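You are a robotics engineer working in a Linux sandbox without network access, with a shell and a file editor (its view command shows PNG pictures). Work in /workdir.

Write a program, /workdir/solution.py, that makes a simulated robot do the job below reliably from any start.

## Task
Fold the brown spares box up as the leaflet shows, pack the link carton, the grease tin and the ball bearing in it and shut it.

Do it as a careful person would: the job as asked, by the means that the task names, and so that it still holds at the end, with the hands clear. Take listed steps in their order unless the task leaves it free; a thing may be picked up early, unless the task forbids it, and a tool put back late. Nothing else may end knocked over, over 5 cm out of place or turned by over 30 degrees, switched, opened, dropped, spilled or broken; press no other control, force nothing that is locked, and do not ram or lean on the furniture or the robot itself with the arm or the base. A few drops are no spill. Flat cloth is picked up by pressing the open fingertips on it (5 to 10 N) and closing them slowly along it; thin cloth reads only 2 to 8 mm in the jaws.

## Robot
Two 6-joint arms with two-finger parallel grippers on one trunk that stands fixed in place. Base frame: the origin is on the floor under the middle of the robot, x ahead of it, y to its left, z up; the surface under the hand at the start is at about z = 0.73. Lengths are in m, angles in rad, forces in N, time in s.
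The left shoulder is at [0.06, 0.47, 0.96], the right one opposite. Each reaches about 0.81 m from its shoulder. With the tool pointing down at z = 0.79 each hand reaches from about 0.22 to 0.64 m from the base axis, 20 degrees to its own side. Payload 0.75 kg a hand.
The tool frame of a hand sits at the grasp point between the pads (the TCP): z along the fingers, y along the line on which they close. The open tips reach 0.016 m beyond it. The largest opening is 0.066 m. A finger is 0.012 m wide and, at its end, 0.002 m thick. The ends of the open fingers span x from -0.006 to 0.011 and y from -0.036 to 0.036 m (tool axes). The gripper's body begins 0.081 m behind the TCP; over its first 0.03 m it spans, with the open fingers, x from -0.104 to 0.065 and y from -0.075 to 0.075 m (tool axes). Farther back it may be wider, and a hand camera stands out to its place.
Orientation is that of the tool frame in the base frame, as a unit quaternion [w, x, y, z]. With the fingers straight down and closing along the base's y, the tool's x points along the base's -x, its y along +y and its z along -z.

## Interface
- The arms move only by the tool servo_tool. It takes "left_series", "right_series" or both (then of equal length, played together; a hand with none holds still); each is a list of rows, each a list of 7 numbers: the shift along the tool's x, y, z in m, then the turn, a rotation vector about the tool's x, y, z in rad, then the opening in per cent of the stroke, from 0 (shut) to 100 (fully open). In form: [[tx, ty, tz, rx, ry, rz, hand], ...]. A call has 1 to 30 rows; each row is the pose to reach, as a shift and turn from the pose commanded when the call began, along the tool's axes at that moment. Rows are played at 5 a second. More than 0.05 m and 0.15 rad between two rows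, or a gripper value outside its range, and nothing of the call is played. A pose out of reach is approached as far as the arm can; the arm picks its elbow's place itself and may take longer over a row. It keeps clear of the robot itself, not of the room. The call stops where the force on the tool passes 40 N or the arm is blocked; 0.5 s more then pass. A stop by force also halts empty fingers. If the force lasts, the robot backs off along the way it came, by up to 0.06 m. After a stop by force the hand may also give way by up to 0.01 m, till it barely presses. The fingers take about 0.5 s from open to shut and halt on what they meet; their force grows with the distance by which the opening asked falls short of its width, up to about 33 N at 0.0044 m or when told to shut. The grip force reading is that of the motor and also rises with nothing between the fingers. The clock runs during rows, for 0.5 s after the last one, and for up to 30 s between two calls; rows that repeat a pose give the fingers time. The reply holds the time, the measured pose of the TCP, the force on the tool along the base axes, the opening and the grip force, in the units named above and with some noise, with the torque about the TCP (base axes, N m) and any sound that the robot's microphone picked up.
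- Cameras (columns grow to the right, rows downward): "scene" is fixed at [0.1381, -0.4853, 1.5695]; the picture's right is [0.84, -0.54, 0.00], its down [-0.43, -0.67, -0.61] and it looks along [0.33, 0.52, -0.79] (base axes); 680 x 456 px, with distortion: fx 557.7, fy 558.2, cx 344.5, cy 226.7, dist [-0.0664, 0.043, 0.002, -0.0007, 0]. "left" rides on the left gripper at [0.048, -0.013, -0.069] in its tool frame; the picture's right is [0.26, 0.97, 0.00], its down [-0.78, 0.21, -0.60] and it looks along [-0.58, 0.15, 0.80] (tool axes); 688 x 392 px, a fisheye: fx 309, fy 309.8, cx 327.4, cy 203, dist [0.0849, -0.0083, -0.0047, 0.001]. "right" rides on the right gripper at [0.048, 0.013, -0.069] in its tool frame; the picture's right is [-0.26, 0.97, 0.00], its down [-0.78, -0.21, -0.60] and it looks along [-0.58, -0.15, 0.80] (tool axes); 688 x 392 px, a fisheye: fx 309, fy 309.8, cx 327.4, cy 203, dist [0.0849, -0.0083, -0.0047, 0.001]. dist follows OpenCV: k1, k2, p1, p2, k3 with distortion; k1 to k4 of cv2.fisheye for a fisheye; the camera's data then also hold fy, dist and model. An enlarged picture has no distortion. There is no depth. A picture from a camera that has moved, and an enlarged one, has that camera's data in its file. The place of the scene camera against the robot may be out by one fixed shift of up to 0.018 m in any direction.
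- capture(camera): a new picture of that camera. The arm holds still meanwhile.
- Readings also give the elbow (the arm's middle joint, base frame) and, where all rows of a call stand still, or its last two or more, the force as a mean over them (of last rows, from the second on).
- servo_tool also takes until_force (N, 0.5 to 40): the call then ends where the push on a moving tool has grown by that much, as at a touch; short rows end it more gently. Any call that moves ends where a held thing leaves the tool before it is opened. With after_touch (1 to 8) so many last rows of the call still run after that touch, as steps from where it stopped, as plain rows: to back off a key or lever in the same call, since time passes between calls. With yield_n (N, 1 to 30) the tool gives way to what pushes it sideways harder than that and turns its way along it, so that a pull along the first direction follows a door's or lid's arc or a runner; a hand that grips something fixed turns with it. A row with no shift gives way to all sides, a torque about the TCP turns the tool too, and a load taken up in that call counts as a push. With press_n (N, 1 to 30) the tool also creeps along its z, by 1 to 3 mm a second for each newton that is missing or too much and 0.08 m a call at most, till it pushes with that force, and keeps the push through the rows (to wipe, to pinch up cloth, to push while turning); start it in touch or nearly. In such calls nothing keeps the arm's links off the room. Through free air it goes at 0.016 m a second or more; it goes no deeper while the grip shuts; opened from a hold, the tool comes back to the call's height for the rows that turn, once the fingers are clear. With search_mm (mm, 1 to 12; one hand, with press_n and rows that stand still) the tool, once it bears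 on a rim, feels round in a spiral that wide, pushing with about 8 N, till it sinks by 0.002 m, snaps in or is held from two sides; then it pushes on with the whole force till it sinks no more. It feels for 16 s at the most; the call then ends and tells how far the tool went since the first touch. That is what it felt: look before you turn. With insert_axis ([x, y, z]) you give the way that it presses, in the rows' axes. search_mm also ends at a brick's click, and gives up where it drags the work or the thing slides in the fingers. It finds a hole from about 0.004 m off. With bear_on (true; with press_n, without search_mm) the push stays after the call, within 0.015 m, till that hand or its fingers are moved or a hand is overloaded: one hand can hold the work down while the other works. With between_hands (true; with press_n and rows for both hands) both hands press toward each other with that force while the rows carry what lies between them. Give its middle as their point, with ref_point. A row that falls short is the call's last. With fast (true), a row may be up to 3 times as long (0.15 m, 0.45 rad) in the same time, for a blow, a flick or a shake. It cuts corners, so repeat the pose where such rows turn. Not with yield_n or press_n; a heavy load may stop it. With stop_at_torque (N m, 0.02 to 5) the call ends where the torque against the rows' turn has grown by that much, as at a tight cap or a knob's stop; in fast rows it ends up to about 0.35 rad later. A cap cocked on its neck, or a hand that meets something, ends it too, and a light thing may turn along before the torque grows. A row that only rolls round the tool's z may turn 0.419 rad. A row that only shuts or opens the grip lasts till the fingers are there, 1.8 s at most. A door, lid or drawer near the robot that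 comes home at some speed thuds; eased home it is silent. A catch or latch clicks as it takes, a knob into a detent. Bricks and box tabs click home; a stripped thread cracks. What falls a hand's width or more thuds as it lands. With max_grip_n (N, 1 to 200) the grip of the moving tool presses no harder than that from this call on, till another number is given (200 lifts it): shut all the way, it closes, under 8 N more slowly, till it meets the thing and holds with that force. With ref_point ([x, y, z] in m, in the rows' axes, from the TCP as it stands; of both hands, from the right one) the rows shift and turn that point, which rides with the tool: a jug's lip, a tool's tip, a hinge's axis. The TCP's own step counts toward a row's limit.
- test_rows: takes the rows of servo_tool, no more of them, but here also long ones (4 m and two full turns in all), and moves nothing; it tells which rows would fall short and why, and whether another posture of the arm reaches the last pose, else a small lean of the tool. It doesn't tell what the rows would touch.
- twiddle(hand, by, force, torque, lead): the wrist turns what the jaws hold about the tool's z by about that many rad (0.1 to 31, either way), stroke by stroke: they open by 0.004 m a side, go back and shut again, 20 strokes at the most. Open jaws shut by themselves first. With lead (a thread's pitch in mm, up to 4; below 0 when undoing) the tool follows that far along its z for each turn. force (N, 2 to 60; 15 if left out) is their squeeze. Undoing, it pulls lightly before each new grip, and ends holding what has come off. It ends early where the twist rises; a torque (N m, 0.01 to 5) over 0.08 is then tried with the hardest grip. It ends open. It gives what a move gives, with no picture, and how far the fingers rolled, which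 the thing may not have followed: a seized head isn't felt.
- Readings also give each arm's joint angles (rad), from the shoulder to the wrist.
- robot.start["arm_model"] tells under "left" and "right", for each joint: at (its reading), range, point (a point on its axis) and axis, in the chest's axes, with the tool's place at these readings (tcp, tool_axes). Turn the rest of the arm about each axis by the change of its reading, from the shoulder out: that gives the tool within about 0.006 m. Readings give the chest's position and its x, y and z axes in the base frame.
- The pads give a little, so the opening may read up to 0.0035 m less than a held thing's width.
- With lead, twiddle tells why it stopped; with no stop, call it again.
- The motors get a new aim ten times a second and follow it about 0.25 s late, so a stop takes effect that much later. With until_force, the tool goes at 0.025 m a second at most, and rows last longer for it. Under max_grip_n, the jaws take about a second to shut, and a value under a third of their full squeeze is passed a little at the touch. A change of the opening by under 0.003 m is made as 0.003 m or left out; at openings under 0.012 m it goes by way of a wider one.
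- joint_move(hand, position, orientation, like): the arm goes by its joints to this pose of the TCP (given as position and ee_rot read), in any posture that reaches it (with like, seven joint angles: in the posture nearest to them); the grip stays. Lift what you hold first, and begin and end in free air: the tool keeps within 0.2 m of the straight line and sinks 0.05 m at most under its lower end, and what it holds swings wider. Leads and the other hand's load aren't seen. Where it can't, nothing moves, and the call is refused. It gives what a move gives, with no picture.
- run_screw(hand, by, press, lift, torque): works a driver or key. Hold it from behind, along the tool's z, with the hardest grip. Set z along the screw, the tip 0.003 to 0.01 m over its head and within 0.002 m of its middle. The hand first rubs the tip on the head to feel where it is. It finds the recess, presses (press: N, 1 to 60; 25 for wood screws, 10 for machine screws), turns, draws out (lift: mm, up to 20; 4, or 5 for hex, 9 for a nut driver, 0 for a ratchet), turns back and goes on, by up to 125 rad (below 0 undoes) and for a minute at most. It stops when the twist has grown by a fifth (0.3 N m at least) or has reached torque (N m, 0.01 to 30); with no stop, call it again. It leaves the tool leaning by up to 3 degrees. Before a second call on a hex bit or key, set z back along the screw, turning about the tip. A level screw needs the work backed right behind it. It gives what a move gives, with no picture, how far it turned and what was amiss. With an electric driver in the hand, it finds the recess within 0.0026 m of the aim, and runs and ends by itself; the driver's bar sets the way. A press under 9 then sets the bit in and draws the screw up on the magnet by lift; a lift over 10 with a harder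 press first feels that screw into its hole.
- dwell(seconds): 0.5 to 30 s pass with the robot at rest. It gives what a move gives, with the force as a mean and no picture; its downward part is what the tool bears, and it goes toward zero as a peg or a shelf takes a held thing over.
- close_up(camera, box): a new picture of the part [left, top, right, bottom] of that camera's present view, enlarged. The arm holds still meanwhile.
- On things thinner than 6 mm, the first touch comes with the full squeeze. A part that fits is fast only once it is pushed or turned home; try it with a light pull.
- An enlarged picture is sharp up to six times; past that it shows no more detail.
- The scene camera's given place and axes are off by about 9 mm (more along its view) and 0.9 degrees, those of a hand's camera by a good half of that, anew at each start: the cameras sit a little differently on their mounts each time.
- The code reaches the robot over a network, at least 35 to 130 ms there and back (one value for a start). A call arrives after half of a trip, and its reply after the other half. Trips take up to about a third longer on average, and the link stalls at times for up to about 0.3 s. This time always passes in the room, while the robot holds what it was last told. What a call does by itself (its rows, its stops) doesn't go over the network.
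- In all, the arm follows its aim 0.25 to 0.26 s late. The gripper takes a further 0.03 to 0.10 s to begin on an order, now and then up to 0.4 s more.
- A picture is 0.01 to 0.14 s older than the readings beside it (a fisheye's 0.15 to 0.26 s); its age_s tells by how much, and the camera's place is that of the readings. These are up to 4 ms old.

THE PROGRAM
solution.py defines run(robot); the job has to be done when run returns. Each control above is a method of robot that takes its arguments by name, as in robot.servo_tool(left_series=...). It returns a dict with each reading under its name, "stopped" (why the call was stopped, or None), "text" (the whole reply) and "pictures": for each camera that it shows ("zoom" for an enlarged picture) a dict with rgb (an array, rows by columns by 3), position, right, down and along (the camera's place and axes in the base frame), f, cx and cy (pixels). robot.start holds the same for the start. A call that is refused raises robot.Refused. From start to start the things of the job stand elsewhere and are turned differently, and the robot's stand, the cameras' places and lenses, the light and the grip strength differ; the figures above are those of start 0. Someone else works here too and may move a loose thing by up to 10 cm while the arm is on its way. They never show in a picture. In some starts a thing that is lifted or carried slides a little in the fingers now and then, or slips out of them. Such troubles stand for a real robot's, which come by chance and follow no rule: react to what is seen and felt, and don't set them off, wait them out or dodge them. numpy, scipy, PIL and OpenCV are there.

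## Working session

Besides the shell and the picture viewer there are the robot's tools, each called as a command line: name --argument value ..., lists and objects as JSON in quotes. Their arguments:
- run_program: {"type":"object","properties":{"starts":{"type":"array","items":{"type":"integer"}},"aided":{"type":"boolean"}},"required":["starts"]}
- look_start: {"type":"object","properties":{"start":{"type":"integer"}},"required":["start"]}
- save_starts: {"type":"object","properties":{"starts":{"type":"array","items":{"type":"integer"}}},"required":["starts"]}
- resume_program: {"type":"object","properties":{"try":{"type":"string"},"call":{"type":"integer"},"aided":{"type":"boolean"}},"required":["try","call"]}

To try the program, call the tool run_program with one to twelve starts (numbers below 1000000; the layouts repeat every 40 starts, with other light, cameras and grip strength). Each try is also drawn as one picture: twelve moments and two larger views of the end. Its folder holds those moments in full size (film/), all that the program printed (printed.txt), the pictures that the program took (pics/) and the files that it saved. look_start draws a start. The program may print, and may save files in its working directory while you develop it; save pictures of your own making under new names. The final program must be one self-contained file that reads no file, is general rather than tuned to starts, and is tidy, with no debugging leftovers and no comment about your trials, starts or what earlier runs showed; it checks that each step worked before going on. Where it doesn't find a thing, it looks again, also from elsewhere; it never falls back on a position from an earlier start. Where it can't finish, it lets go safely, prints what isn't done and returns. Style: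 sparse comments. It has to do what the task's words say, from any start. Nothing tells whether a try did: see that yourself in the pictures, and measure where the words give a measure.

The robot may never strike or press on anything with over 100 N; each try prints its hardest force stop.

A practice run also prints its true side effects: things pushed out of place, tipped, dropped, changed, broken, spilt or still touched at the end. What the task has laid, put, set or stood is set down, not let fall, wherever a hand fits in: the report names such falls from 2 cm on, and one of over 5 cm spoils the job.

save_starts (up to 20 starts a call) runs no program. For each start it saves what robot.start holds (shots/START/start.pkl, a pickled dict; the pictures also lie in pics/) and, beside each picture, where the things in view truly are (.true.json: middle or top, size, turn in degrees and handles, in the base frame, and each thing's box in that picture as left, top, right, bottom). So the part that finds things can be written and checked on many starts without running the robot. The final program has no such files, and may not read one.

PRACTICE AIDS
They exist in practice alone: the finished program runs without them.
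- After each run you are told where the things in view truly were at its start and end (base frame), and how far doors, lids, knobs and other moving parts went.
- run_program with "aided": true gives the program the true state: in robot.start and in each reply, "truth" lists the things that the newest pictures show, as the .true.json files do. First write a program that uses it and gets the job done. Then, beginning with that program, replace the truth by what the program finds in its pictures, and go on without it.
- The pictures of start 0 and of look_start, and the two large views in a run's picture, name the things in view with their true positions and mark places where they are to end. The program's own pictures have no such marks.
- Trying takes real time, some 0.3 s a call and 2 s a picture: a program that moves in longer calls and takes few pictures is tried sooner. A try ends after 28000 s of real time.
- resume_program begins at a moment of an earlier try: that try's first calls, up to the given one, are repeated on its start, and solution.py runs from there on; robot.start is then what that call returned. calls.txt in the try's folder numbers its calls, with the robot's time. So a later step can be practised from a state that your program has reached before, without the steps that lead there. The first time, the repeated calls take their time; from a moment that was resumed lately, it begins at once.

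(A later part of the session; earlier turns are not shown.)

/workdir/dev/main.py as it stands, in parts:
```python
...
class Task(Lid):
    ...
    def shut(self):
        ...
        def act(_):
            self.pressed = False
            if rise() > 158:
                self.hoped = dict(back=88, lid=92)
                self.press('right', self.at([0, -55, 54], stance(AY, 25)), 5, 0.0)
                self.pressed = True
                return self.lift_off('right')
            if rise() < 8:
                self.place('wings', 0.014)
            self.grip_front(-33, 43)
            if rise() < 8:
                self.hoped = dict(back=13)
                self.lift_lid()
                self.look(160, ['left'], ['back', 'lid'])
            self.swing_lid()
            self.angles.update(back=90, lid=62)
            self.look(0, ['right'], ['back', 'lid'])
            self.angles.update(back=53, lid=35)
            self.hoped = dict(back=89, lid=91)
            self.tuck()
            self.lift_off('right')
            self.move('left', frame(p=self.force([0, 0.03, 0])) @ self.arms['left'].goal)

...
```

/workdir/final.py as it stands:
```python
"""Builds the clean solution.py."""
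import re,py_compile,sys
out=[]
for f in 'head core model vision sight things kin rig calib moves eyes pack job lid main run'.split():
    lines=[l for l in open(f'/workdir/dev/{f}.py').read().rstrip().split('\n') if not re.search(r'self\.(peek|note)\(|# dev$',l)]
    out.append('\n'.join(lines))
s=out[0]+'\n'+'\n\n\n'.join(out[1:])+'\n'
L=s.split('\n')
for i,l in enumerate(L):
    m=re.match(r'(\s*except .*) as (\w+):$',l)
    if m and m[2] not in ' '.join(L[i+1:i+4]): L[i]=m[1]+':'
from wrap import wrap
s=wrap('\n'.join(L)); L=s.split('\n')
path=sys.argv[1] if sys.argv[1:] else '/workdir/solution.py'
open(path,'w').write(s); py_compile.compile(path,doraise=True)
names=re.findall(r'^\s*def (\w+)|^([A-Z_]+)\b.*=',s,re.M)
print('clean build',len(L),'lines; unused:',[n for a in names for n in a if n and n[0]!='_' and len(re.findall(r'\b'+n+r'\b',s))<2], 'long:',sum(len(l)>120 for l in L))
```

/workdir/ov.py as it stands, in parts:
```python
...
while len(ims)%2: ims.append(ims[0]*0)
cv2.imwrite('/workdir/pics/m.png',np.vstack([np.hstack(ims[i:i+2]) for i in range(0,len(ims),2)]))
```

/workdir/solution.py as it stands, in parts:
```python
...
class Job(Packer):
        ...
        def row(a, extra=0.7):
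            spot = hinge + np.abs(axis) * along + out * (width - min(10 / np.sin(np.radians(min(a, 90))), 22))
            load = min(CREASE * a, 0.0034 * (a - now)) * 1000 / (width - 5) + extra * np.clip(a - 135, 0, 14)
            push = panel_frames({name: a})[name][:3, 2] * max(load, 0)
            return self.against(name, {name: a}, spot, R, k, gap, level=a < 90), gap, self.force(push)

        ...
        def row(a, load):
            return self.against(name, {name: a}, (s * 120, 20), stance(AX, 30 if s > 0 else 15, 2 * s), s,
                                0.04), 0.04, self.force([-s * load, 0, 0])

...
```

View /workdir/runs/104_start63/film.png

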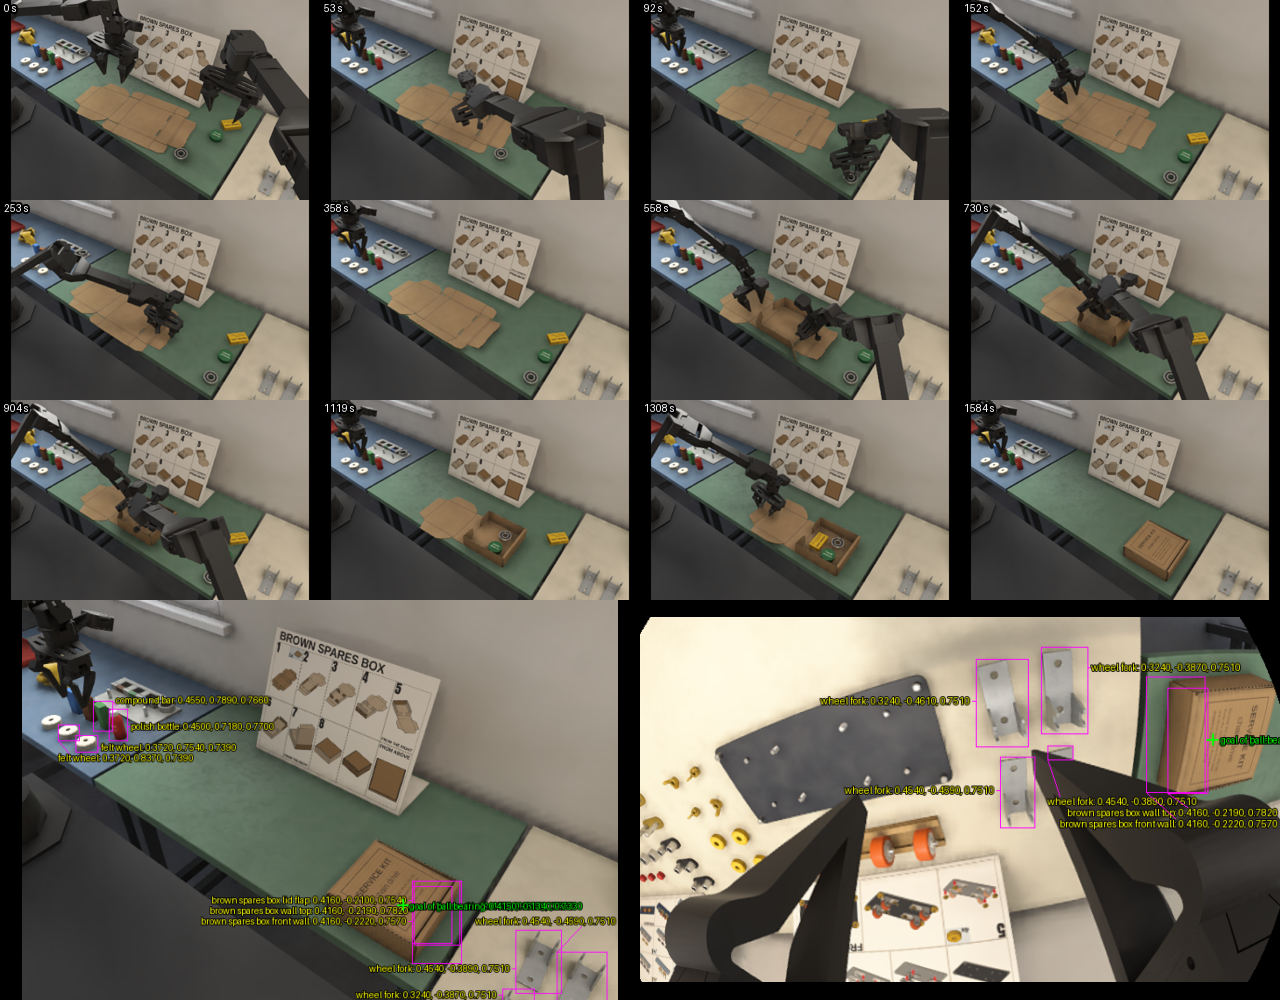

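```bash
cd /workdir; sed -i "s/self.press('right', self.at(\[0, -55, 54\], stance(AY, 25)), 5, 0.0)/self.press('right', self.at([0, -55, 53], stance(AY, 25)), 1.5, 0.0)/" dev/main.py; grep -n "0, -55, 5" dev/main.py; grep -l "CARRY" runs/*/log.txt; grep -h "CARRY" runs/*/log.txt | cut -c1-150; python3 final.py; cp solution.py clean_v3.py; cat > fin.py <<'E'
"""fin.py RUN: the packed and the final moment of each try in one picture."""
import sys,glob,cv2,numpy as np
T=[]
for d in sorted(glob.glob(f'/workdir/runs/{sys.argv[1]}_start*')):
    f=sorted(glob.glob(d+'/film/*.png')); row=[]
    for p in f[-2:]:
        im=cv2.imread(p); h,w=im.shape[:2]; im=cv2.resize(im[int(h*.42):,int(w*.42):int(w*.95)],(228,168),interpolation=cv2.INTER_AREA); row.append(im)
    im=np.hstack(row); cv2.putText(im,d.split('_')[-1],(4,14),0,.5,(0,255,255),1); T.append(im)
while len(T)%3: T.append(T[0]*0)
cv2.imwrite('/workdir/pics/m.png',np.vstack([np.hstack(T[i:i+3]) for i in range(0,len(T),3)]))
E
```

```text
206:                self.press('right', self.at([0, -55, 53], stance(AY, 25)), 1.5, 0.0)
runs/078_start1/log.txt
runs/091_start45/log.txt
runs/092_start45/log.txt
[558 1094s] CARRY stopped in row 7 (right hand): the held thing left the tool; the commanded pose is now the measured one
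[600 1203s] CARRY stopped in row 17 (right hand): the held thing left the tool; the commanded pose is now the measured one
[609 1204s] CARRY stopped in row 2 (right hand): the held thing left the tool; the commanded pose is now the measured one
clean build 1949 lines; unused: ['run'] long: 0
```

run_program --starts '[66,67,68,69,70,71,72,73,74,75,76,77]'

```text
start 66: the program ran to its end; ended at 1525 s after 700 calls; force stops 0; side effects: none; picture: runs/105_start66/film.png
truly, at the start (base frame, m): brown spares box middle [0.444, 0.187, 0.731], turned -12.0 degrees; link carton middle [0.492, -0.183, 0.739], turned -25.0 degrees; brown spares box inside top [0.445, 0.189, 0.733], turned -12.0 degrees; grease tin middle [0.522, -0.087, 0.739], turned 14.0 degrees; ball bearing middle [0.402, -0.118, 0.739], turned 75.0 degrees; brown spares box left front ear middle [0.317, 0.099, 0.731], turned to -0.0 degrees (shut 90.0, open 0.0); brown spares box left side middle [0.34, 0.209, 0.731], turned to -0.0 degrees (shut 90.0, open 0.0); brown spares box front wall middle [0.422, 0.078, 0.731], turned to -0.0 degrees (shut 90.0, open 0.0); brown spares box wall top middle [0.416, 0.05, 0.731], turned to -0.0 degrees (shut 90.0, open 0.0); brown spares box inner wall middle [0.411, 0.023, 0.731], turned to 0.0 degrees (shut 90.0, open 0.0); brown spares box left back ear middle [0.362, 0.318, 0.731], turned to 0.0 degrees (shut 90.0, open 0.0); brown spares box right front ear middle [0.526, 0.056, 0.731], turned to -0.0 degrees (shut 90.0, open 0.0); brown spares box back wall middle [0.467, 0.297, 0.731], turned to -0.0 degrees (shut 90.0, open 0.0); brown spares box right side middle [0.549, 0.166, 0.731], turned to 0.0 degrees (shut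 90.0, open 0.0); brown spares box right back ear middle [0.571, 0.275, 0.731], turned to 0.0 degrees (shut 90.0, open 0.0); wheel fork middle [0.324, -0.387, 0.751], turned -92.0 degrees
truly, at the end (base frame, m): brown spares box inside top [0.413, -0.129, 0.733], turned 2.0 degrees; wheel fork middle [0.324, -0.461, 0.751], turned -87.0 degrees; wheel fork middle [0.324, -0.387, 0.751], turned -92.0 degrees; wheel fork middle [0.454, -0.459, 0.751], turned -93.0 degrees; wheel fork middle [0.454, -0.389, 0.751], turned -88.0 degrees; polish bottle middle [0.45, 0.718, 0.77], turned -90.0 degrees; brown spares box wall top middle [0.416, -0.214, 0.782], turned to 86.5 degrees (shut 90.0, open 0.0); compound bar middle [0.455, 0.789, 0.766], turned -98.0 degrees; brown spares box front wall middle [0.416, -0.217, 0.757], turned to 89.4 degrees (shut 90.0, open 0.0); brown spares box inner wall middle [0.416, -0.21, 0.757], turned to 92.7 degrees (shut 90.0, open 0.0); brown spares box lid flap middle [0.416, -0.206, 0.757], turned to 86.3 degrees (shut 90.0, open 0.0)
truly, parts that move: brown spares box left front ear turns from 90 (shut) to 0 (open) degrees: -0 at the start, -64.6 to 140.2 on the way, 89.6 at the end; brown spares box left side turns from 90 (shut) to 0 (open) degrees: -0 at the start, -0 to 156.6 on the way, 89.4 at the end; brown spares box front wall turns from 90 (shut) to 0 (open) degrees: -0 at the start, -0.1 to 92.2 on the way, 89.4 at the end; brown spares box wall top turns from 90 (shut) to 0 (open) degrees: -0 at the start, -0 to 89.3 on the way, 86.5 at the end; brown spares box inner wall turns from 90 (shut) to 0 (open) degrees: 0 at the start, 0 to 114 on the way, 92.7 at the end; brown spares box left back ear turns from 90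 (shut) to 0 (open) degrees: 0 at the start, -64.5 to 172 on the way, 89.7 at the end; brown spares box right front ear turns from 90 (shut) to 0 (open) degrees: -0 at the start, -70.9 to 140.4 on the way, 89.6 at the end; brown spares box back wall turns from 90 (shut) to 0 (open) degrees: -0 at the start, -0.4 to 90.6 on the way, 87.8 at the end
The box is folded, packed and shut.

start 67: the program ran to its end; ended at 1587 s after 716 calls; force stops 0; side effects: none; picture: runs/105_start67/film.png
truly, at the start (base frame, m): brown spares box middle [0.401, 0.061, 0.731], turned 14.0 degrees; link carton middle [0.583, -0.215, 0.739], turned -4.0 degrees; brown spares box inside top [0.4, 0.063, 0.733], turned 14.0 degrees; grease tin middle [0.477, -0.18, 0.739], turned -23.0 degrees; ball bearing middle [0.645, -0.117, 0.739], turned -130.0 degrees; brown spares box back wall middle [0.374, 0.17, 0.731], turned to -0.0 degrees (shut 90.0, open 0.0); brown spares box left back ear middle [0.271, 0.144, 0.731], turned to 0.0 degrees (shut 90.0, open 0.0); brown spares box left side middle [0.297, 0.036, 0.731], turned to 0.0 degrees (shut 90.0, open 0.0); brown spares box left lid wing middle [0.254, 0.253, 0.731], turned to 0.0 degrees (shut 90.0, open 0.0); brown spares box lid middle [0.348, 0.273, 0.731], turned to 0.0 degrees (shut 90.0, open 0.0); brown spares box right back ear middle [0.477, 0.195, 0.731], turned to 0.0 degrees (shut 90.0, open 0.0); brown spares box right side middle [0.504, 0.087, 0.731], turned to -0.0 degrees (shut 90.0, open 0.0); brown spares box inner wall middle [0.442, -0.102, 0.731], turned to 0.0 degrees (shut 90.0, open 0.0); brown spares box left front ear middle [0.325, -0.073, 0.731], turned to -0.0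 degrees (shut 90.0, open 0.0); brown spares box wall top middle [0.435, -0.074, 0.731], turned to -0.0 degrees (shut 90.0, open 0.0); brown spares box front wall middle [0.428, -0.047, 0.731], turned to -0.0 degrees (shut 90.0, open 0.0)
truly, at the end (base frame, m): brown spares box inside top [0.417, -0.129, 0.733], turned -1.0 degrees; wheel fork middle [0.274, -0.511, 0.751], turned -87.0 degrees; wheel fork middle [0.274, -0.437, 0.751], turned -92.0 degrees; wheel fork middle [0.404, -0.508, 0.751], turned -93.0 degrees; wheel fork middle [0.404, -0.439, 0.751], turned -88.0 degrees; brown spares box wall top middle [0.416, -0.214, 0.781], turned to 91.4 degrees (shut 90.0, open 0.0); brown spares box front wall middle [0.416, -0.217, 0.757], turned to 89.4 degrees (shut 90.0, open 0.0); brown spares box inner wall middle [0.416, -0.21, 0.757], turned to 87.8 degrees (shut 90.0, open 0.0)
truly, parts that move: brown spares box back wall turns from 90 (shut) to 0 (open) degrees: -0 at the start, -0.4 to 90.6 on the way, 87.6 at the end; brown spares box left back ear turns from 90 (shut) to 0 (open) degrees: 0 at the start, -66.1 to 172 on the way, 90 at the end; brown spares box left side turns from 90 (shut) to 0 (open) degrees: 0 at the start, 0 to 157 on the way, 90 at the end; brown spares box left lid wing turns from 90 (shut) to 0 (open) degrees: 0 at the start, 0 to 172 on the way, 95 at the end; brown spares box lid turns from 90 (shut) to 0 (open) degrees: 0 at the start, -1.1 to 93.9 on the way, 93.9 at the end; brown spares box right back ear turns from 90 (shut) to 0 (open) degrees: 0 at the start, -72.8 to 172 on the way, 91 at the end; brown spares box right side turns from 90 (shut) to 0 (open) degrees: -0 at the start, -0 to 159.2 on the way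, 90.2 at the end; brown spares box inner wall turns from 90 (shut) to 0 (open) degrees: 0 at the start, 0 to 109.4 on the way, 87.8 at the end
The box is folded, packed and shut.

start 68: the program ran to its end; ended at 1470 s after 650 calls; force stops 0; side effects: none; picture: runs/105_start68/film.png
truly, at the start (base frame, m): brown spares box middle [0.411, 0.033, 0.731], turned 19.0 degrees; link carton middle [0.639, -0.161, 0.739], turned 28.0 degrees; brown spares box inside top [0.41, 0.034, 0.733], turned 19.0 degrees; grease tin middle [0.436, -0.229, 0.739], turned 17.0 degrees; ball bearing middle [0.335, -0.236, 0.739], turned 155.0 degrees; brown spares box back wall middle [0.375, 0.139, 0.731], turned to -0.0 degrees (shut 90.0, open 0.0); brown spares box left back ear middle [0.274, 0.103, 0.731], turned to 0.0 degrees (shut 90.0, open 0.0); wheel fork middle [0.404, -0.439, 0.751], turned -88.0 degrees; brown spares box left side middle [0.31, -0.002, 0.731], turned to 0.0 degrees (shut 90.0, open 0.0); brown spares box lid middle [0.34, 0.239, 0.731], turned to 0.0 degrees (shut 90.0, open 0.0); brown spares box left lid wing middle [0.248, 0.211, 0.731], turned to 0.0 degrees (shut 90.0, open 0.0); wheel fork middle [0.404, -0.509, 0.751], turned -93.0 degrees; brown spares box right back ear middle [0.476, 0.173, 0.731], turned to 0.0 degrees (shut 90.0, open 0.0); brown spares box right side middle [0.512, 0.067, 0.731], turned to -0.0 degrees (shut 90.0, open 0.0); wheel fork middle [0.274, -0.437, 0.751], turned -92.0 degrees; brown spares box right lid wing middle [0.43, 0.274, 0.731], turned to 0.0 degrees (shut 90.0, open 0.0)
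truly, at the end (base frame, m): brown spares box inside top [0.411, -0.136, 0.733], turned 0.0 degrees; wheel fork middle [0.274, -0.511, 0.751], turned -87.0 degrees; wheel fork middle [0.274, -0.437, 0.751], turned -92.0 degrees; wheel fork middle [0.404, -0.509, 0.751], turned -93.0 degrees; wheel fork middle [0.404, -0.439, 0.751], turned -88.0 degrees; brown spares box wall top middle [0.412, -0.222, 0.782], turned to 90.0 degrees (shut 90.0, open 0.0); brown spares box front wall middle [0.412, -0.225, 0.757], turned to 89.4 degrees (shut 90.0, open 0.0); brown spares box inner wall middle [0.412, -0.218, 0.757], turned to 89.2 degrees (shut 90.0, open 0.0)
truly, parts that move: brown spares box back wall turns from 90 (shut) to 0 (open) degrees: -0 at the start, -0.1 to 90.5 on the way, 87.6 at the end; brown spares box left back ear turns from 90 (shut) to 0 (open) degrees: 0 at the start, -56.8 to 172 on the way, 90.1 at the end; brown spares box left side turns from 90 (shut) to 0 (open) degrees: 0 at the start, 0 to 154.2 on the way, 89.9 at the end; brown spares box lid turns from 90 (shut) to 0 (open) degrees: 0 at the start, -1.1 to 94 on the way, 94 at the end; brown spares box left lid wing turns from 90 (shut) to 0 (open) degrees: 0 at the start, 0 to 172 on the way, 94.8 at the end; brown spares box right back ear turns from 90 (shut) to 0 (open) degrees: 0 at the start, -70.3 to 172 on the way, 90 at the end; brown spares box right side turns from 90 (shut) to 0 (open) degrees: -0 at the start, -0 to 158.4 on the way, 90 at the end; brown spares box right lid wing turns from 90 (shut) to 0 (open) degrees: 0 at the start, 0 to 172 on the way, 96 at the end
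The box is folded, packed and shut.

start 69: the program ran to its end; ended at 1656 s after 717 calls; force stops 0; side effects: none; picture: runs/105_start69/film.png
truly, at the start (base frame, m): brown spares box middle [0.369, 0.122, 0.731], turned -13.0 degrees; link carton middle [0.433, -0.162, 0.739], turned 0.0 degrees; brown spares box inside top [0.369, 0.124, 0.733], turned -13.0 degrees; grease tin middle [0.458, -0.252, 0.739], turned -142.0 degrees; ball bearing middle [0.336, -0.221, 0.739], turned -155.0 degrees; brown spares box left front ear middle [0.241, 0.036, 0.731], turned to -0.0 degrees (shut 90.0, open 0.0); brown spares box left side middle [0.265, 0.145, 0.731], turned to -0.0 degrees (shut 90.0, open 0.0); brown spares box front wall middle [0.345, 0.013, 0.731], turned to -0.0 degrees (shut 90.0, open 0.0); brown spares box wall top middle [0.338, -0.015, 0.731], turned to -0.0 degrees (shut 90.0, open 0.0); brown spares box inner wall middle [0.332, -0.042, 0.731], turned to 0.0 degrees (shut 90.0, open 0.0); brown spares box left back ear middle [0.29, 0.254, 0.731], turned to 0.0 degrees (shut 90.0, open 0.0); brown spares box back wall middle [0.394, 0.231, 0.731], turned to -0.0 degrees (shut 90.0, open 0.0); brown spares box right front ear middle [0.448, -0.011, 0.731], turned to -0.0 degrees (shut 90.0, open 0.0); brown spares box right side middle [0.473, 0.099, 0.731], turned to -0.0 degrees (shut 90.0, open 0.0); wheel fork middle [0.274, -0.437, 0.751], turned -92.0 degrees; wheel fork middle [0.404, -0.439, 0.751], turned -88.0 degrees
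truly, at the end (base frame, m): brown spares box middle [0.413, -0.185, 0.731], turned -5.0 degrees; link carton middle [0.411, -0.14, 0.742], turned -6.0 degrees; brown spares box inside top [0.413, -0.183, 0.733], turned -5.0 degrees; grease tin middle [0.375, -0.194, 0.742], turned -148.0 degrees; wheel fork middle [0.274, -0.511, 0.751], turned -87.0 degrees; wheel fork middle [0.274, -0.437, 0.751], turned -92.0 degrees; wheel fork middle [0.404, -0.508, 0.751], turned -93.0 degrees; polish bottle middle [0.4, 0.668, 0.77], turned -90.0 degrees; wheel fork middle [0.404, -0.439, 0.751], turned -88.0 degrees; compound bar middle [0.405, 0.739, 0.766], turned -98.0 degrees; brown spares box wall top middle [0.405, -0.268, 0.782], turned to 84.7 degrees (shut 90.0, open 0.0); brown spares box front wall middle [0.404, -0.271, 0.757], turned to 89.4 degrees (shut 90.0, open 0.0); brown spares box inner wall middle [0.405, -0.264, 0.757], turned to 94.5 degrees (shut 90.0, open 0.0); brown spares box left side middle [0.331, -0.177, 0.757], turned to 89.5 degrees (shut 90.0, open 0.0); brown spares box lid flap middle [0.42, -0.108, 0.937], turned to 67.4 degrees (shut 90.0, open 0.0)
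truly, parts that move: brown spares box left front ear turns from 90 (shut) to 0 (open) degrees: -0 at the start, -67.7 to 140.1 on the way, 89.6 at the end; brown spares box left side turns from 90 (shut) to 0 (open) degrees: -0 at the start, -0 to 157.5 on the way, 89.5 at the end; brown spares box front wall turns from 90 (shut) to 0 (open) degrees: -0 at the start, -0.1 to 92.2 on the way, 89.4 at the end; brown spares box wall top turns from 90 (shut) to 0 (open) degrees: -0 at the start, -0 to 100.8 on the way, 84.7 at the end; brown spares box inner wall turns from 90 (shut) to 0 (open) degrees: 0 at the start, 0 to 110.3 on the way, 94.5 at the end; brown spares box left back ear turns from 90 (shut) to 0 (open) degrees: 0 at the start, -67.7 to 172 on the way, 91.7 at the end; brown spares box back wall turns from 90 (shut) to 0 (open) degrees: -0 at the start, -0.3 to 90.5 on the way, 59.2 at the end; brown spares box right front ear turns from 90 (shut) to 0 (open) degrees: -0 at the start, -70.7 to 139.2 on the way, 89.6 at the end
Stopped: could not shut the lid. Not done: shutting it.

start 70: the program ran to its end; ended at 1494 s after 676 calls; force stops 0; side effects: none; picture: runs/105_start70/film.png
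truly, at the start (base frame, m): brown spares box middle [0.388, 0.107, 0.731], turned 22.0 degrees; link carton middle [0.451, -0.15, 0.739], turned -54.0 degrees; brown spares box inside top [0.387, 0.108, 0.733], turned 22.0 degrees; grease tin middle [0.303, -0.194, 0.739], turned 112.0 degrees; ball bearing middle [0.331, -0.11, 0.739], turned -83.0 degrees; brown spares box left side middle [0.289, 0.066, 0.731], turned to 0.0 degrees (shut 90.0, open 0.0); brown spares box back wall middle [0.345, 0.21, 0.731], turned to -0.0 degrees (shut 90.0, open 0.0); brown spares box left back ear middle [0.247, 0.169, 0.731], turned to 0.0 degrees (shut 90.0, open 0.0); brown spares box front wall middle [0.431, 0.003, 0.731], turned to -0.0 degrees (shut 90.0, open 0.0); brown spares box left front ear middle [0.332, -0.038, 0.731], turned to -0.0 degrees (shut 90.0, open 0.0); brown spares box right side middle [0.487, 0.147, 0.731], turned to -0.0 degrees (shut 90.0, open 0.0); brown spares box wall top middle [0.441, -0.023, 0.731], turned to -0.0 degrees (shut 90.0, open 0.0); brown spares box right back ear middle [0.444, 0.25, 0.731], turned to 0.0 degrees (shut 90.0, open 0.0); brown spares box inner wall middle [0.452, -0.049, 0.731], turned to -0.0 degrees (shut 90.0, open 0.0); brown spares box lid middle [0.305, 0.309, 0.731], turned to -0.0 degrees (shut 90.0, open 0.0); brown spares box right front ear middle [0.529, 0.043, 0.731], turned to -0.0 degrees (shut 90.0, open 0.0)
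truly, at the end (base frame, m): brown spares box inside top [0.411, -0.137, 0.733], turned 0.0 degrees; wheel fork middle [0.274, -0.461, 0.751], turned -87.0 degrees; wheel fork middle [0.274, -0.387, 0.751], turned -92.0 degrees; wheel fork middle [0.404, -0.459, 0.751], turned -93.0 degrees; wheel fork middle [0.404, -0.389, 0.751], turned -88.0 degrees; polish bottle middle [0.4, 0.718, 0.77], turned -90.0 degrees; felt wheel middle [0.322, 0.754, 0.739], turned 90.0 degrees; compound bar middle [0.405, 0.789, 0.766], turned -98.0 degrees; brown spares box wall top middle [0.411, -0.222, 0.782], turned to 86.3 degrees (shut 90.0, open 0.0); brown spares box front wall middle [0.411, -0.225, 0.757], turned to 89.4 degrees (shut 90.0, open 0.0); brown spares box inner wall middle [0.411, -0.218, 0.757], turned to 92.9 degrees (shut 90.0, open 0.0); brown spares box lid flap middle [0.411, -0.214, 0.757], turned to 85.9 degrees (shut 90.0, open 0.0); felt wheel middle [0.322, 0.837, 0.739], turned 90.0 degrees; compound bar middle [0.405, 0.857, 0.766], turned -84.0 degrees; skate leaflet middle [0.629, -0.71, 0.863], turned -90.0 degrees
truly, parts that move: brown spares box left side turns from 90 (shut) to 0 (open) degrees: 0 at the start, 0 to 154.1 on the way, 89.8 at the end; brown spares box back wall turns from 90 (shut) to 0 (open) degrees: -0 at the start, -0.1 to 90.5 on the way, 87.6 at the end; brown spares box left back ear turns from 90 (shut) to 0 (open) degrees: 0 at the start, -56.4 to 172 on the way, 90.2 at the end; brown spares box front wall turns from 90 (shut) to 0 (open) degrees: -0 at the start, -0.1 to 92.3 on the way, 89.4 at the end; brown spares box left front ear turns from 90 (shut) to 0 (open) degrees: -0 at the start, -56.4 to 137.8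 on the way, 89.6 at the end; brown spares box right side turns from 90 (shut) to 0 (open) degrees: -0 at the start, -0 to 158.6 on the way, 89.7 at the end; brown spares box wall top turns from 90 (shut) to 0 (open) degrees: -0 at the start, -0 to 100.3 on the way, 86.3 at the end; brown spares box right back ear turns from 90 (shut) to 0 (open) degrees: 0 at the start, -70.7 to 172 on the way, 90.1 at the end
The box is folded, packed and shut.

start 71: the program ran to its end; ended at 1593 s after 690 calls; force stops 0; side effects: none; picture: runs/105_start71/film.png
truly, at the start (base frame, m): brown spares box middle [0.384, 0.169, 0.731], turned 15.0 degrees; link carton middle [0.632, -0.092, 0.739], turned 115.0 degrees; brown spares box inside top [0.383, 0.171, 0.733], turned 15.0 degrees; grease tin middle [0.436, -0.091, 0.739], turned -91.0 degrees; ball bearing middle [0.358, -0.099, 0.739], turned 10.0 degrees; brown spares box back wall middle [0.354, 0.277, 0.731], turned to -0.0 degrees (shut 90.0, open 0.0); brown spares box left side middle [0.281, 0.141, 0.731], turned to 0.0 degrees (shut 90.0, open 0.0); brown spares box right side middle [0.486, 0.198, 0.731], turned to -0.0 degrees (shut 90.0, open 0.0); brown spares box front wall middle [0.413, 0.062, 0.731], turned to -0.0 degrees (shut 90.0, open 0.0); brown spares box left back ear middle [0.251, 0.249, 0.731], turned to 0.0 degrees (shut 90.0, open 0.0); brown spares box right back ear middle [0.457, 0.305, 0.731], turned to 0.0 degrees (shut 90.0, open 0.0); brown spares box wall top middle [0.421, 0.034, 0.731], turned to -0.0 degrees (shut 90.0, open 0.0); brown spares box left front ear middle [0.311, 0.033, 0.731], turned to -0.0 degrees (shut 90.0, open 0.0); brown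 spares box right front ear middle [0.516, 0.089, 0.731], turned to -0.0 degrees (shut 90.0, open 0.0); brown spares box inner wall middle [0.428, 0.007, 0.731], turned to -0.0 degrees (shut 90.0, open 0.0); box leaflet middle [0.658, 0.182, 0.873], turned -91.0 degrees
truly, at the end (base frame, m): brown spares box inside top [0.407, -0.132, 0.733], turned -1.0 degrees; wheel fork middle [0.274, -0.461, 0.751], turned -87.0 degrees; wheel fork middle [0.274, -0.387, 0.751], turned -92.0 degrees; wheel fork middle [0.404, -0.459, 0.751], turned -93.0 degrees; wheel fork middle [0.404, -0.389, 0.751], turned -88.0 degrees; brown spares box wall top middle [0.406, -0.217, 0.782], turned to 90.5 degrees (shut 90.0, open 0.0); brown spares box front wall middle [0.406, -0.22, 0.757], turned to 89.4 degrees (shut 90.0, open 0.0); brown spares box inner wall middle [0.406, -0.213, 0.757], turned to 88.7 degrees (shut 90.0, open 0.0); skate leaflet middle [0.629, -0.71, 0.863], turned -90.0 degrees
truly, parts that move: brown spares box back wall turns from 90 (shut) to 0 (open) degrees: -0 at the start, -0.1 to 90.5 on the way, 87.4 at the end; brown spares box left side turns from 90 (shut) to 0 (open) degrees: 0 at the start, 0 to 157.9 on the way, 89.8 at the end; brown spares box right side turns from 90 (shut) to 0 (open) degrees: -0 at the start, -0 to 159.2 on the way, 89.6 at the end; brown spares box front wall turns from 90 (shut) to 0 (open) degrees: -0 at the start, -0.1 to 92.1 on the way, 89.4 at the end; brown spares box left back ear turns from 90 (shut) to 0 (open) degrees: 0 at the start, -68.9 to 172 on the way, 89.5 at the end; brown spares box right back ear turns from 90 (shut) to 0 (open) degrees: 0 at the start, -72.9 to 172 on the way, 89.4 at the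 end; brown spares box wall top turns from 90 (shut) to 0 (open) degrees: -0 at the start, -0 to 105 on the way, 90.5 at the end; brown spares box left front ear turns from 90 (shut) to 0 (open) degrees: -0 at the start, -69 to 141.4 on the way, 89.6 at the end
The box is folded, packed and shut.

start 72: the program ran to its end; ended at 1575 s after 702 calls; force stops 0; side effects: none; picture: runs/105_start72/film.png
truly, at the start (base frame, m): brown spares box middle [0.401, 0.13, 0.731], turned 22.0 degrees; link carton middle [0.475, -0.205, 0.739], turned -157.0 degrees; brown spares box inside top [0.401, 0.132, 0.733], turned 22.0 degrees; grease tin middle [0.375, -0.208, 0.739], turned 90.0 degrees; ball bearing middle [0.287, -0.174, 0.739], turned 177.0 degrees; brown spares box left side middle [0.303, 0.09, 0.731], turned to 0.0 degrees (shut 90.0, open 0.0); brown spares box left front ear middle [0.345, -0.014, 0.731], turned to -0.0 degrees (shut 90.0, open 0.0); brown spares box front wall middle [0.444, 0.027, 0.731], turned to -0.0 degrees (shut 90.0, open 0.0); brown spares box wall top middle [0.454, 0.001, 0.731], turned to -0.0 degrees (shut 90.0, open 0.0); brown spares box inner wall middle [0.465, -0.025, 0.731], turned to -0.0 degrees (shut 90.0, open 0.0); brown spares box left back ear middle [0.261, 0.193, 0.731], turned to 0.0 degrees (shut 90.0, open 0.0); brown spares box back wall middle [0.359, 0.234, 0.731], turned to -0.0 degrees (shut 90.0, open 0.0); brown spares box right side middle [0.5, 0.171, 0.731], turned to -0.0 degrees (shut 90.0, open 0.0); brown spares box right front ear middle [0.543, 0.067, 0.731], turned to -0.0 degrees (shut 90.0, open 0.0); wheel fork middle [0.404, -0.439, 0.751], turned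 -88.0 degrees; box leaflet middle [0.654, 0.122, 0.873], turned -88.0 degrees
truly, at the end (base frame, m): brown spares box inside top [0.408, -0.131, 0.733], turned 1.0 degrees; wheel fork middle [0.274, -0.511, 0.751], turned -87.0 degrees; wheel fork middle [0.274, -0.437, 0.751], turned -92.0 degrees; wheel fork middle [0.404, -0.509, 0.751], turned -93.0 degrees; wheel fork middle [0.404, -0.439, 0.751], turned -88.0 degrees; polish bottle middle [0.4, 0.668, 0.77], turned -90.0 degrees; felt wheel middle [0.322, 0.704, 0.739], turned 90.0 degrees; compound bar middle [0.405, 0.739, 0.766], turned -98.0 degrees; felt wheel middle [0.322, 0.787, 0.739], turned 90.0 degrees; compound bar middle [0.405, 0.807, 0.766], turned -84.0 degrees; brown spares box wall top middle [0.41, -0.216, 0.782], turned to 90.0 degrees (shut 90.0, open 0.0); brown spares box front wall middle [0.41, -0.22, 0.757], turned to 89.4 degrees (shut 90.0, open 0.0); brown spares box inner wall middle [0.41, -0.212, 0.757], turned to 89.2 degrees (shut 90.0, open 0.0); brown spares box lid flap middle [0.41, -0.208, 0.754], turned to 85.1 degrees (shut 90.0, open 0.0); compound bar middle [0.405, 0.875, 0.766], turned -87.0 degrees
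truly, parts that move: brown spares box left side turns from 90 (shut) to 0 (open) degrees: 0 at the start, 0 to 157.6 on the way, 89.7 at the end; brown spares box left front ear turns from 90 (shut) to 0 (open) degrees: -0 at the start, -67.7 to 141.4 on the way, 89.6 at the end; brown spares box front wall turns from 90 (shut) to 0 (open) degrees: -0 at the start, -0.1 to 92 on the way, 89.4 at the end; brown spares box wall top turns from 90 (shut) to 0 (open) degrees: -0 at the start, -0 to 106.6 on the way, 90 at the end; brown spares box inner wall turns from 90 (shut) to 0 (open) degrees: -0 at the start, -0.1 to 110.3 on the way, 89.2 at the end; brown spares box left back ear turns from 90 (shut) to 0 (open) degrees: 0 at the start, -67.7 to 172 on the way, 89.4 at the end; brown spares box back wall turns from 90 (shut) to 0 (open) degrees: -0 at the start, -0.1 to 90.5 on the way, 87.5 at the end; brown spares box right side turns from 90 (shut) to 0 (open) degrees: -0 at the start, -0 to 158.8 on the way, 89.6 at the end
The box is folded, packed and shut.

start 73: the program ran to its end; ended at 1589 s after 707 calls; force stops 0; side effects: none; picture: runs/105_start73/film.png
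truly, at the start (base frame, m): brown spares box middle [0.409, 0.002, 0.731], turned 20.0 degrees; link carton middle [0.621, -0.299, 0.739], turned -25.0 degrees; brown spares box inside top [0.409, 0.004, 0.733], turned 20.0 degrees; grease tin middle [0.455, -0.3, 0.739], turned 28.0 degrees; ball bearing middle [0.293, -0.247, 0.739], turned -70.0 degrees; brown spares box left side middle [0.309, -0.034, 0.731], turned to 0.0 degrees (shut 90.0, open 0.0); brown spares box left back ear middle [0.271, 0.07, 0.731], turned to 0.0 degrees (shut 90.0, open 0.0); brown spares box back wall middle [0.371, 0.107, 0.731], turned to -0.0 degrees (shut 90.0, open 0.0); wheel fork middle [0.404, -0.539, 0.751], turned -88.0 degrees; brown spares box left front ear middle [0.348, -0.14, 0.731], turned to -0.0 degrees (shut 90.0, open 0.0); brown spares box front wall middle [0.448, -0.103, 0.731], turned to -0.0 degrees (shut 90.0, open 0.0); brown spares box right side middle [0.51, 0.039, 0.731], turned to -0.0 degrees (shut 90.0, open 0.0); brown spares box wall top middle [0.458, -0.129, 0.731], turned to -0.0 degrees (shut 90.0, open 0.0); brown spares box right back ear middle [0.471, 0.144, 0.731], turned to 0.0 degrees (shut 90.0, open 0.0); wheel fork middle [0.274, -0.537, 0.751], turned -92.0 degrees; brown spares box inner wall middle [0.467, -0.155, 0.731], turned to -0.0 degrees (shut 90.0, open 0.0)
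truly, at the end (base frame, m): brown spares box inside top [0.41, -0.123, 0.733], turned 1.0 degrees; wheel fork middle [0.274, -0.537, 0.751], turned -92.0 degrees; wheel fork middle [0.274, -0.611, 0.751], turned -87.0 degrees; polish bottle middle [0.4, 0.568, 0.77], turned -90.0 degrees; felt wheel middle [0.322, 0.604, 0.739], turned 90.0 degrees; wheel fork middle [0.404, -0.539, 0.751], turned -88.0 degrees; compound bar middle [0.405, 0.639, 0.766], turned -98.0 degrees; wheel fork middle [0.404, -0.609, 0.751], turned -93.0 degrees; felt wheel middle [0.322, 0.687, 0.739], turned 90.0 degrees; compound bar middle [0.405, 0.707, 0.766], turned -84.0 degrees; compound bar middle [0.405, 0.775, 0.766], turned -87.0 degrees; brown spares box wall top middle [0.412, -0.208, 0.782], turned to 78.6 degrees (shut 90.0, open 0.0); brown spares box front wall middle [0.412, -0.211, 0.757], turned to 89.5 degrees (shut 90.0, open 0.0); brown spares box inner wall middle [0.411, -0.204, 0.758], turned to 100.4 degrees (shut 90.0, open 0.0); brown spares box lid flap middle [0.411, -0.2, 0.755], turned to 85.5 degrees (shut 90.0, open 0.0)
truly, parts that move: brown spares box left side turns from 90 (shut) to 0 (open) degrees: 0 at the start, 0 to 156.9 on the way, 89.6 at the end; brown spares box left back ear turns from 90 (shut) to 0 (open) degrees: 0 at the start, -65.7 to 172 on the way, 89.4 at the end; brown spares box back wall turns from 90 (shut) to 0 (open) degrees: -0 at the start, -0.9 to 90.5 on the way, 87.4 at the end; brown spares box left front ear turns from 90 (shut) to 0 (open) degrees: -0 at the start, -65.8 to 138.8 on the way, 89.6 at the end; brown spares box front wall turns from 90 (shut) to 0 (open) degrees: -0 at the start, -0.1 to 92.3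 on the way, 89.5 at the end; brown spares box right side turns from 90 (shut) to 0 (open) degrees: -0 at the start, -0 to 158.4 on the way, 89.6 at the end; brown spares box wall top turns from 90 (shut) to 0 (open) degrees: -0 at the start, -0 to 87.5 on the way, 78.6 at the end; brown spares box right back ear turns from 90 (shut) to 0 (open) degrees: 0 at the start, -70.1 to 172 on the way, 89.4 at the end
The box is folded, packed and shut.

start 74: the program ran to its end; ended at 1526 s after 680 calls; force stops 0; side effects: none; picture: runs/105_start74/film.png
truly, at the start (base frame, m): brown spares box middle [0.432, 0.127, 0.731], turned -3.0 degrees; link carton middle [0.646, -0.193, 0.739], turned -109.0 degrees; brown spares box inside top [0.432, 0.129, 0.733], turned -3.0 degrees; grease tin middle [0.319, -0.114, 0.739], turned -166.0 degrees; ball bearing middle [0.438, -0.226, 0.739], turned -153.0 degrees; wheel fork middle [0.404, -0.439, 0.751], turned -88.0 degrees; brown spares box left side middle [0.325, 0.133, 0.731], turned to 0.0 degrees (shut 90.0, open 0.0); wheel fork middle [0.274, -0.437, 0.751], turned -92.0 degrees; brown spares box inner wall middle [0.422, -0.041, 0.731], turned to 0.0 degrees (shut 90.0, open 0.0); brown spares box left front ear middle [0.319, 0.021, 0.731], turned to -0.0 degrees (shut 90.0, open 0.0); brown spares box left back ear middle [0.332, 0.244, 0.731], turned to 0.0 degrees (shut 90.0, open 0.0); wheel fork middle [0.404, -0.509, 0.751], turned -93.0 degrees; brown spares box wall top middle [0.424, -0.013, 0.731], turned to -0.0 degrees (shut 90.0, open 0.0); brown spares box front wall middle [0.425, 0.016, 0.731], turned to -0.0 degrees (shut 90.0, open 0.0); brown spares box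 back wall middle [0.438, 0.239, 0.731], turned to -0.0 degrees (shut 90.0, open 0.0); wheel fork middle [0.274, -0.511, 0.751], turned -87.0 degrees
truly, at the end (base frame, m): brown spares box inside top [0.409, -0.137, 0.733], turned 0.0 degrees; wheel fork middle [0.274, -0.511, 0.751], turned -87.0 degrees; wheel fork middle [0.274, -0.437, 0.751], turned -92.0 degrees; wheel fork middle [0.404, -0.509, 0.751], turned -93.0 degrees; polish bottle middle [0.4, 0.668, 0.77], turned -90.0 degrees; wheel fork middle [0.404, -0.439, 0.751], turned -88.0 degrees; felt wheel middle [0.322, 0.704, 0.739], turned 90.0 degrees; compound bar middle [0.405, 0.739, 0.766], turned -98.0 degrees; felt wheel middle [0.322, 0.787, 0.739], turned 90.0 degrees; brown spares box wall top middle [0.409, -0.222, 0.782], turned to 89.5 degrees (shut 90.0, open 0.0); compound bar middle [0.405, 0.807, 0.766], turned -84.0 degrees; brown spares box front wall middle [0.409, -0.225, 0.757], turned to 89.4 degrees (shut 90.0, open 0.0); brown spares box inner wall middle [0.409, -0.218, 0.757], turned to 89.7 degrees (shut 90.0, open 0.0); compound bar middle [0.405, 0.875, 0.766], turned -87.0 degrees
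truly, parts that move: brown spares box left side turns from 90 (shut) to 0 (open) degrees: 0 at the start, 0 to 156.9 on the way, 89.6 at the end; brown spares box inner wall turns from 90 (shut) to 0 (open) degrees: 0 at the start, 0 to 111.9 on the way, 89.7 at the end; brown spares box left front ear turns from 90 (shut) to 0 (open) degrees: -0 at the start, -65.7 to 138.2 on the way, 89.6 at the end; brown spares box left back ear turns from 90 (shut) to 0 (open) degrees: 0 at the start, -65.6 to 172 on the way, 89.4 at the end; brown spares box wall top turns from 90 (shut) to 0 (open) degrees: -0 at the start, -0 to 104.7 on the way, 89.5 at the end; brown spares box front wall turns from 90 (shut) to 0 (open) degrees: -0 at the start, -0.1 to 92 on the way, 89.4 at the end; brown spares box back wall turns from 90 (shut) to 0 (open) degrees: -0 at the start, -0.3 to 90.5 on the way, 87.6 at the end; brown spares box left lid wing turns from 90 (shut) to 0 (open) degrees: 0 at the start, 0 to 172 on the way, 95 at the end
The box is folded, packed and shut.

start 75: the program ran to its end; ended at 1480 s after 652 calls; force stops 0; side effects: none; picture: runs/105_start75/film.png
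truly, at the start (base frame, m): brown spares box middle [0.445, 0.13, 0.731], turned -7.0 degrees; link carton middle [0.563, -0.191, 0.739], turned 7.0 degrees; brown spares box inside top [0.445, 0.132, 0.733], turned -7.0 degrees; grease tin middle [0.458, -0.257, 0.739], turned 93.0 degrees; ball bearing middle [0.367, -0.244, 0.739], turned 58.0 degrees; brown spares box left side middle [0.339, 0.143, 0.731], turned to 0.0 degrees (shut 90.0, open 0.0); wheel fork middle [0.324, -0.437, 0.751], turned -92.0 degrees; brown spares box left front ear middle [0.325, 0.032, 0.731], turned to -0.0 degrees (shut 90.0, open 0.0); wheel fork middle [0.454, -0.439, 0.751], turned -88.0 degrees; brown spares box front wall middle [0.431, 0.019, 0.731], turned to -0.0 degrees (shut 90.0, open 0.0); brown spares box wall top middle [0.427, -0.009, 0.731], turned to -0.0 degrees (shut 90.0, open 0.0); brown spares box left back ear middle [0.353, 0.254, 0.731], turned to 0.0 degrees (shut 90.0, open 0.0); brown spares box inner wall middle [0.424, -0.037, 0.731], turned to 0.0 degrees (shut 90.0, open 0.0); brown spares box back wall middle [0.459, 0.241, 0.731], turned to -0.0 degrees (shut 90.0, open 0.0); wheel fork middle [0.324, -0.511, 0.751], turned -87.0 degrees; wheel fork middle [0.454, -0.509, 0.751], turned -93.0 degrees
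truly, at the end (base frame, m): brown spares box inside top [0.414, -0.132, 0.733], turned -1.0 degrees; wheel fork middle [0.324, -0.511, 0.751], turned -87.0 degrees; wheel fork middle [0.324, -0.437, 0.751], turned -92.0 degrees; wheel fork middle [0.454, -0.509, 0.751], turned -93.0 degrees; wheel fork middle [0.454, -0.439, 0.751], turned -88.0 degrees; brown spares box wall top middle [0.412, -0.217, 0.782], turned to 89.7 degrees (shut 90.0, open 0.0); brown spares box front wall middle [0.412, -0.22, 0.757], turned to 89.4 degrees (shut 90.0, open 0.0); brown spares box inner wall middle [0.412, -0.213, 0.757], turned to 89.5 degrees (shut 90.0, open 0.0)
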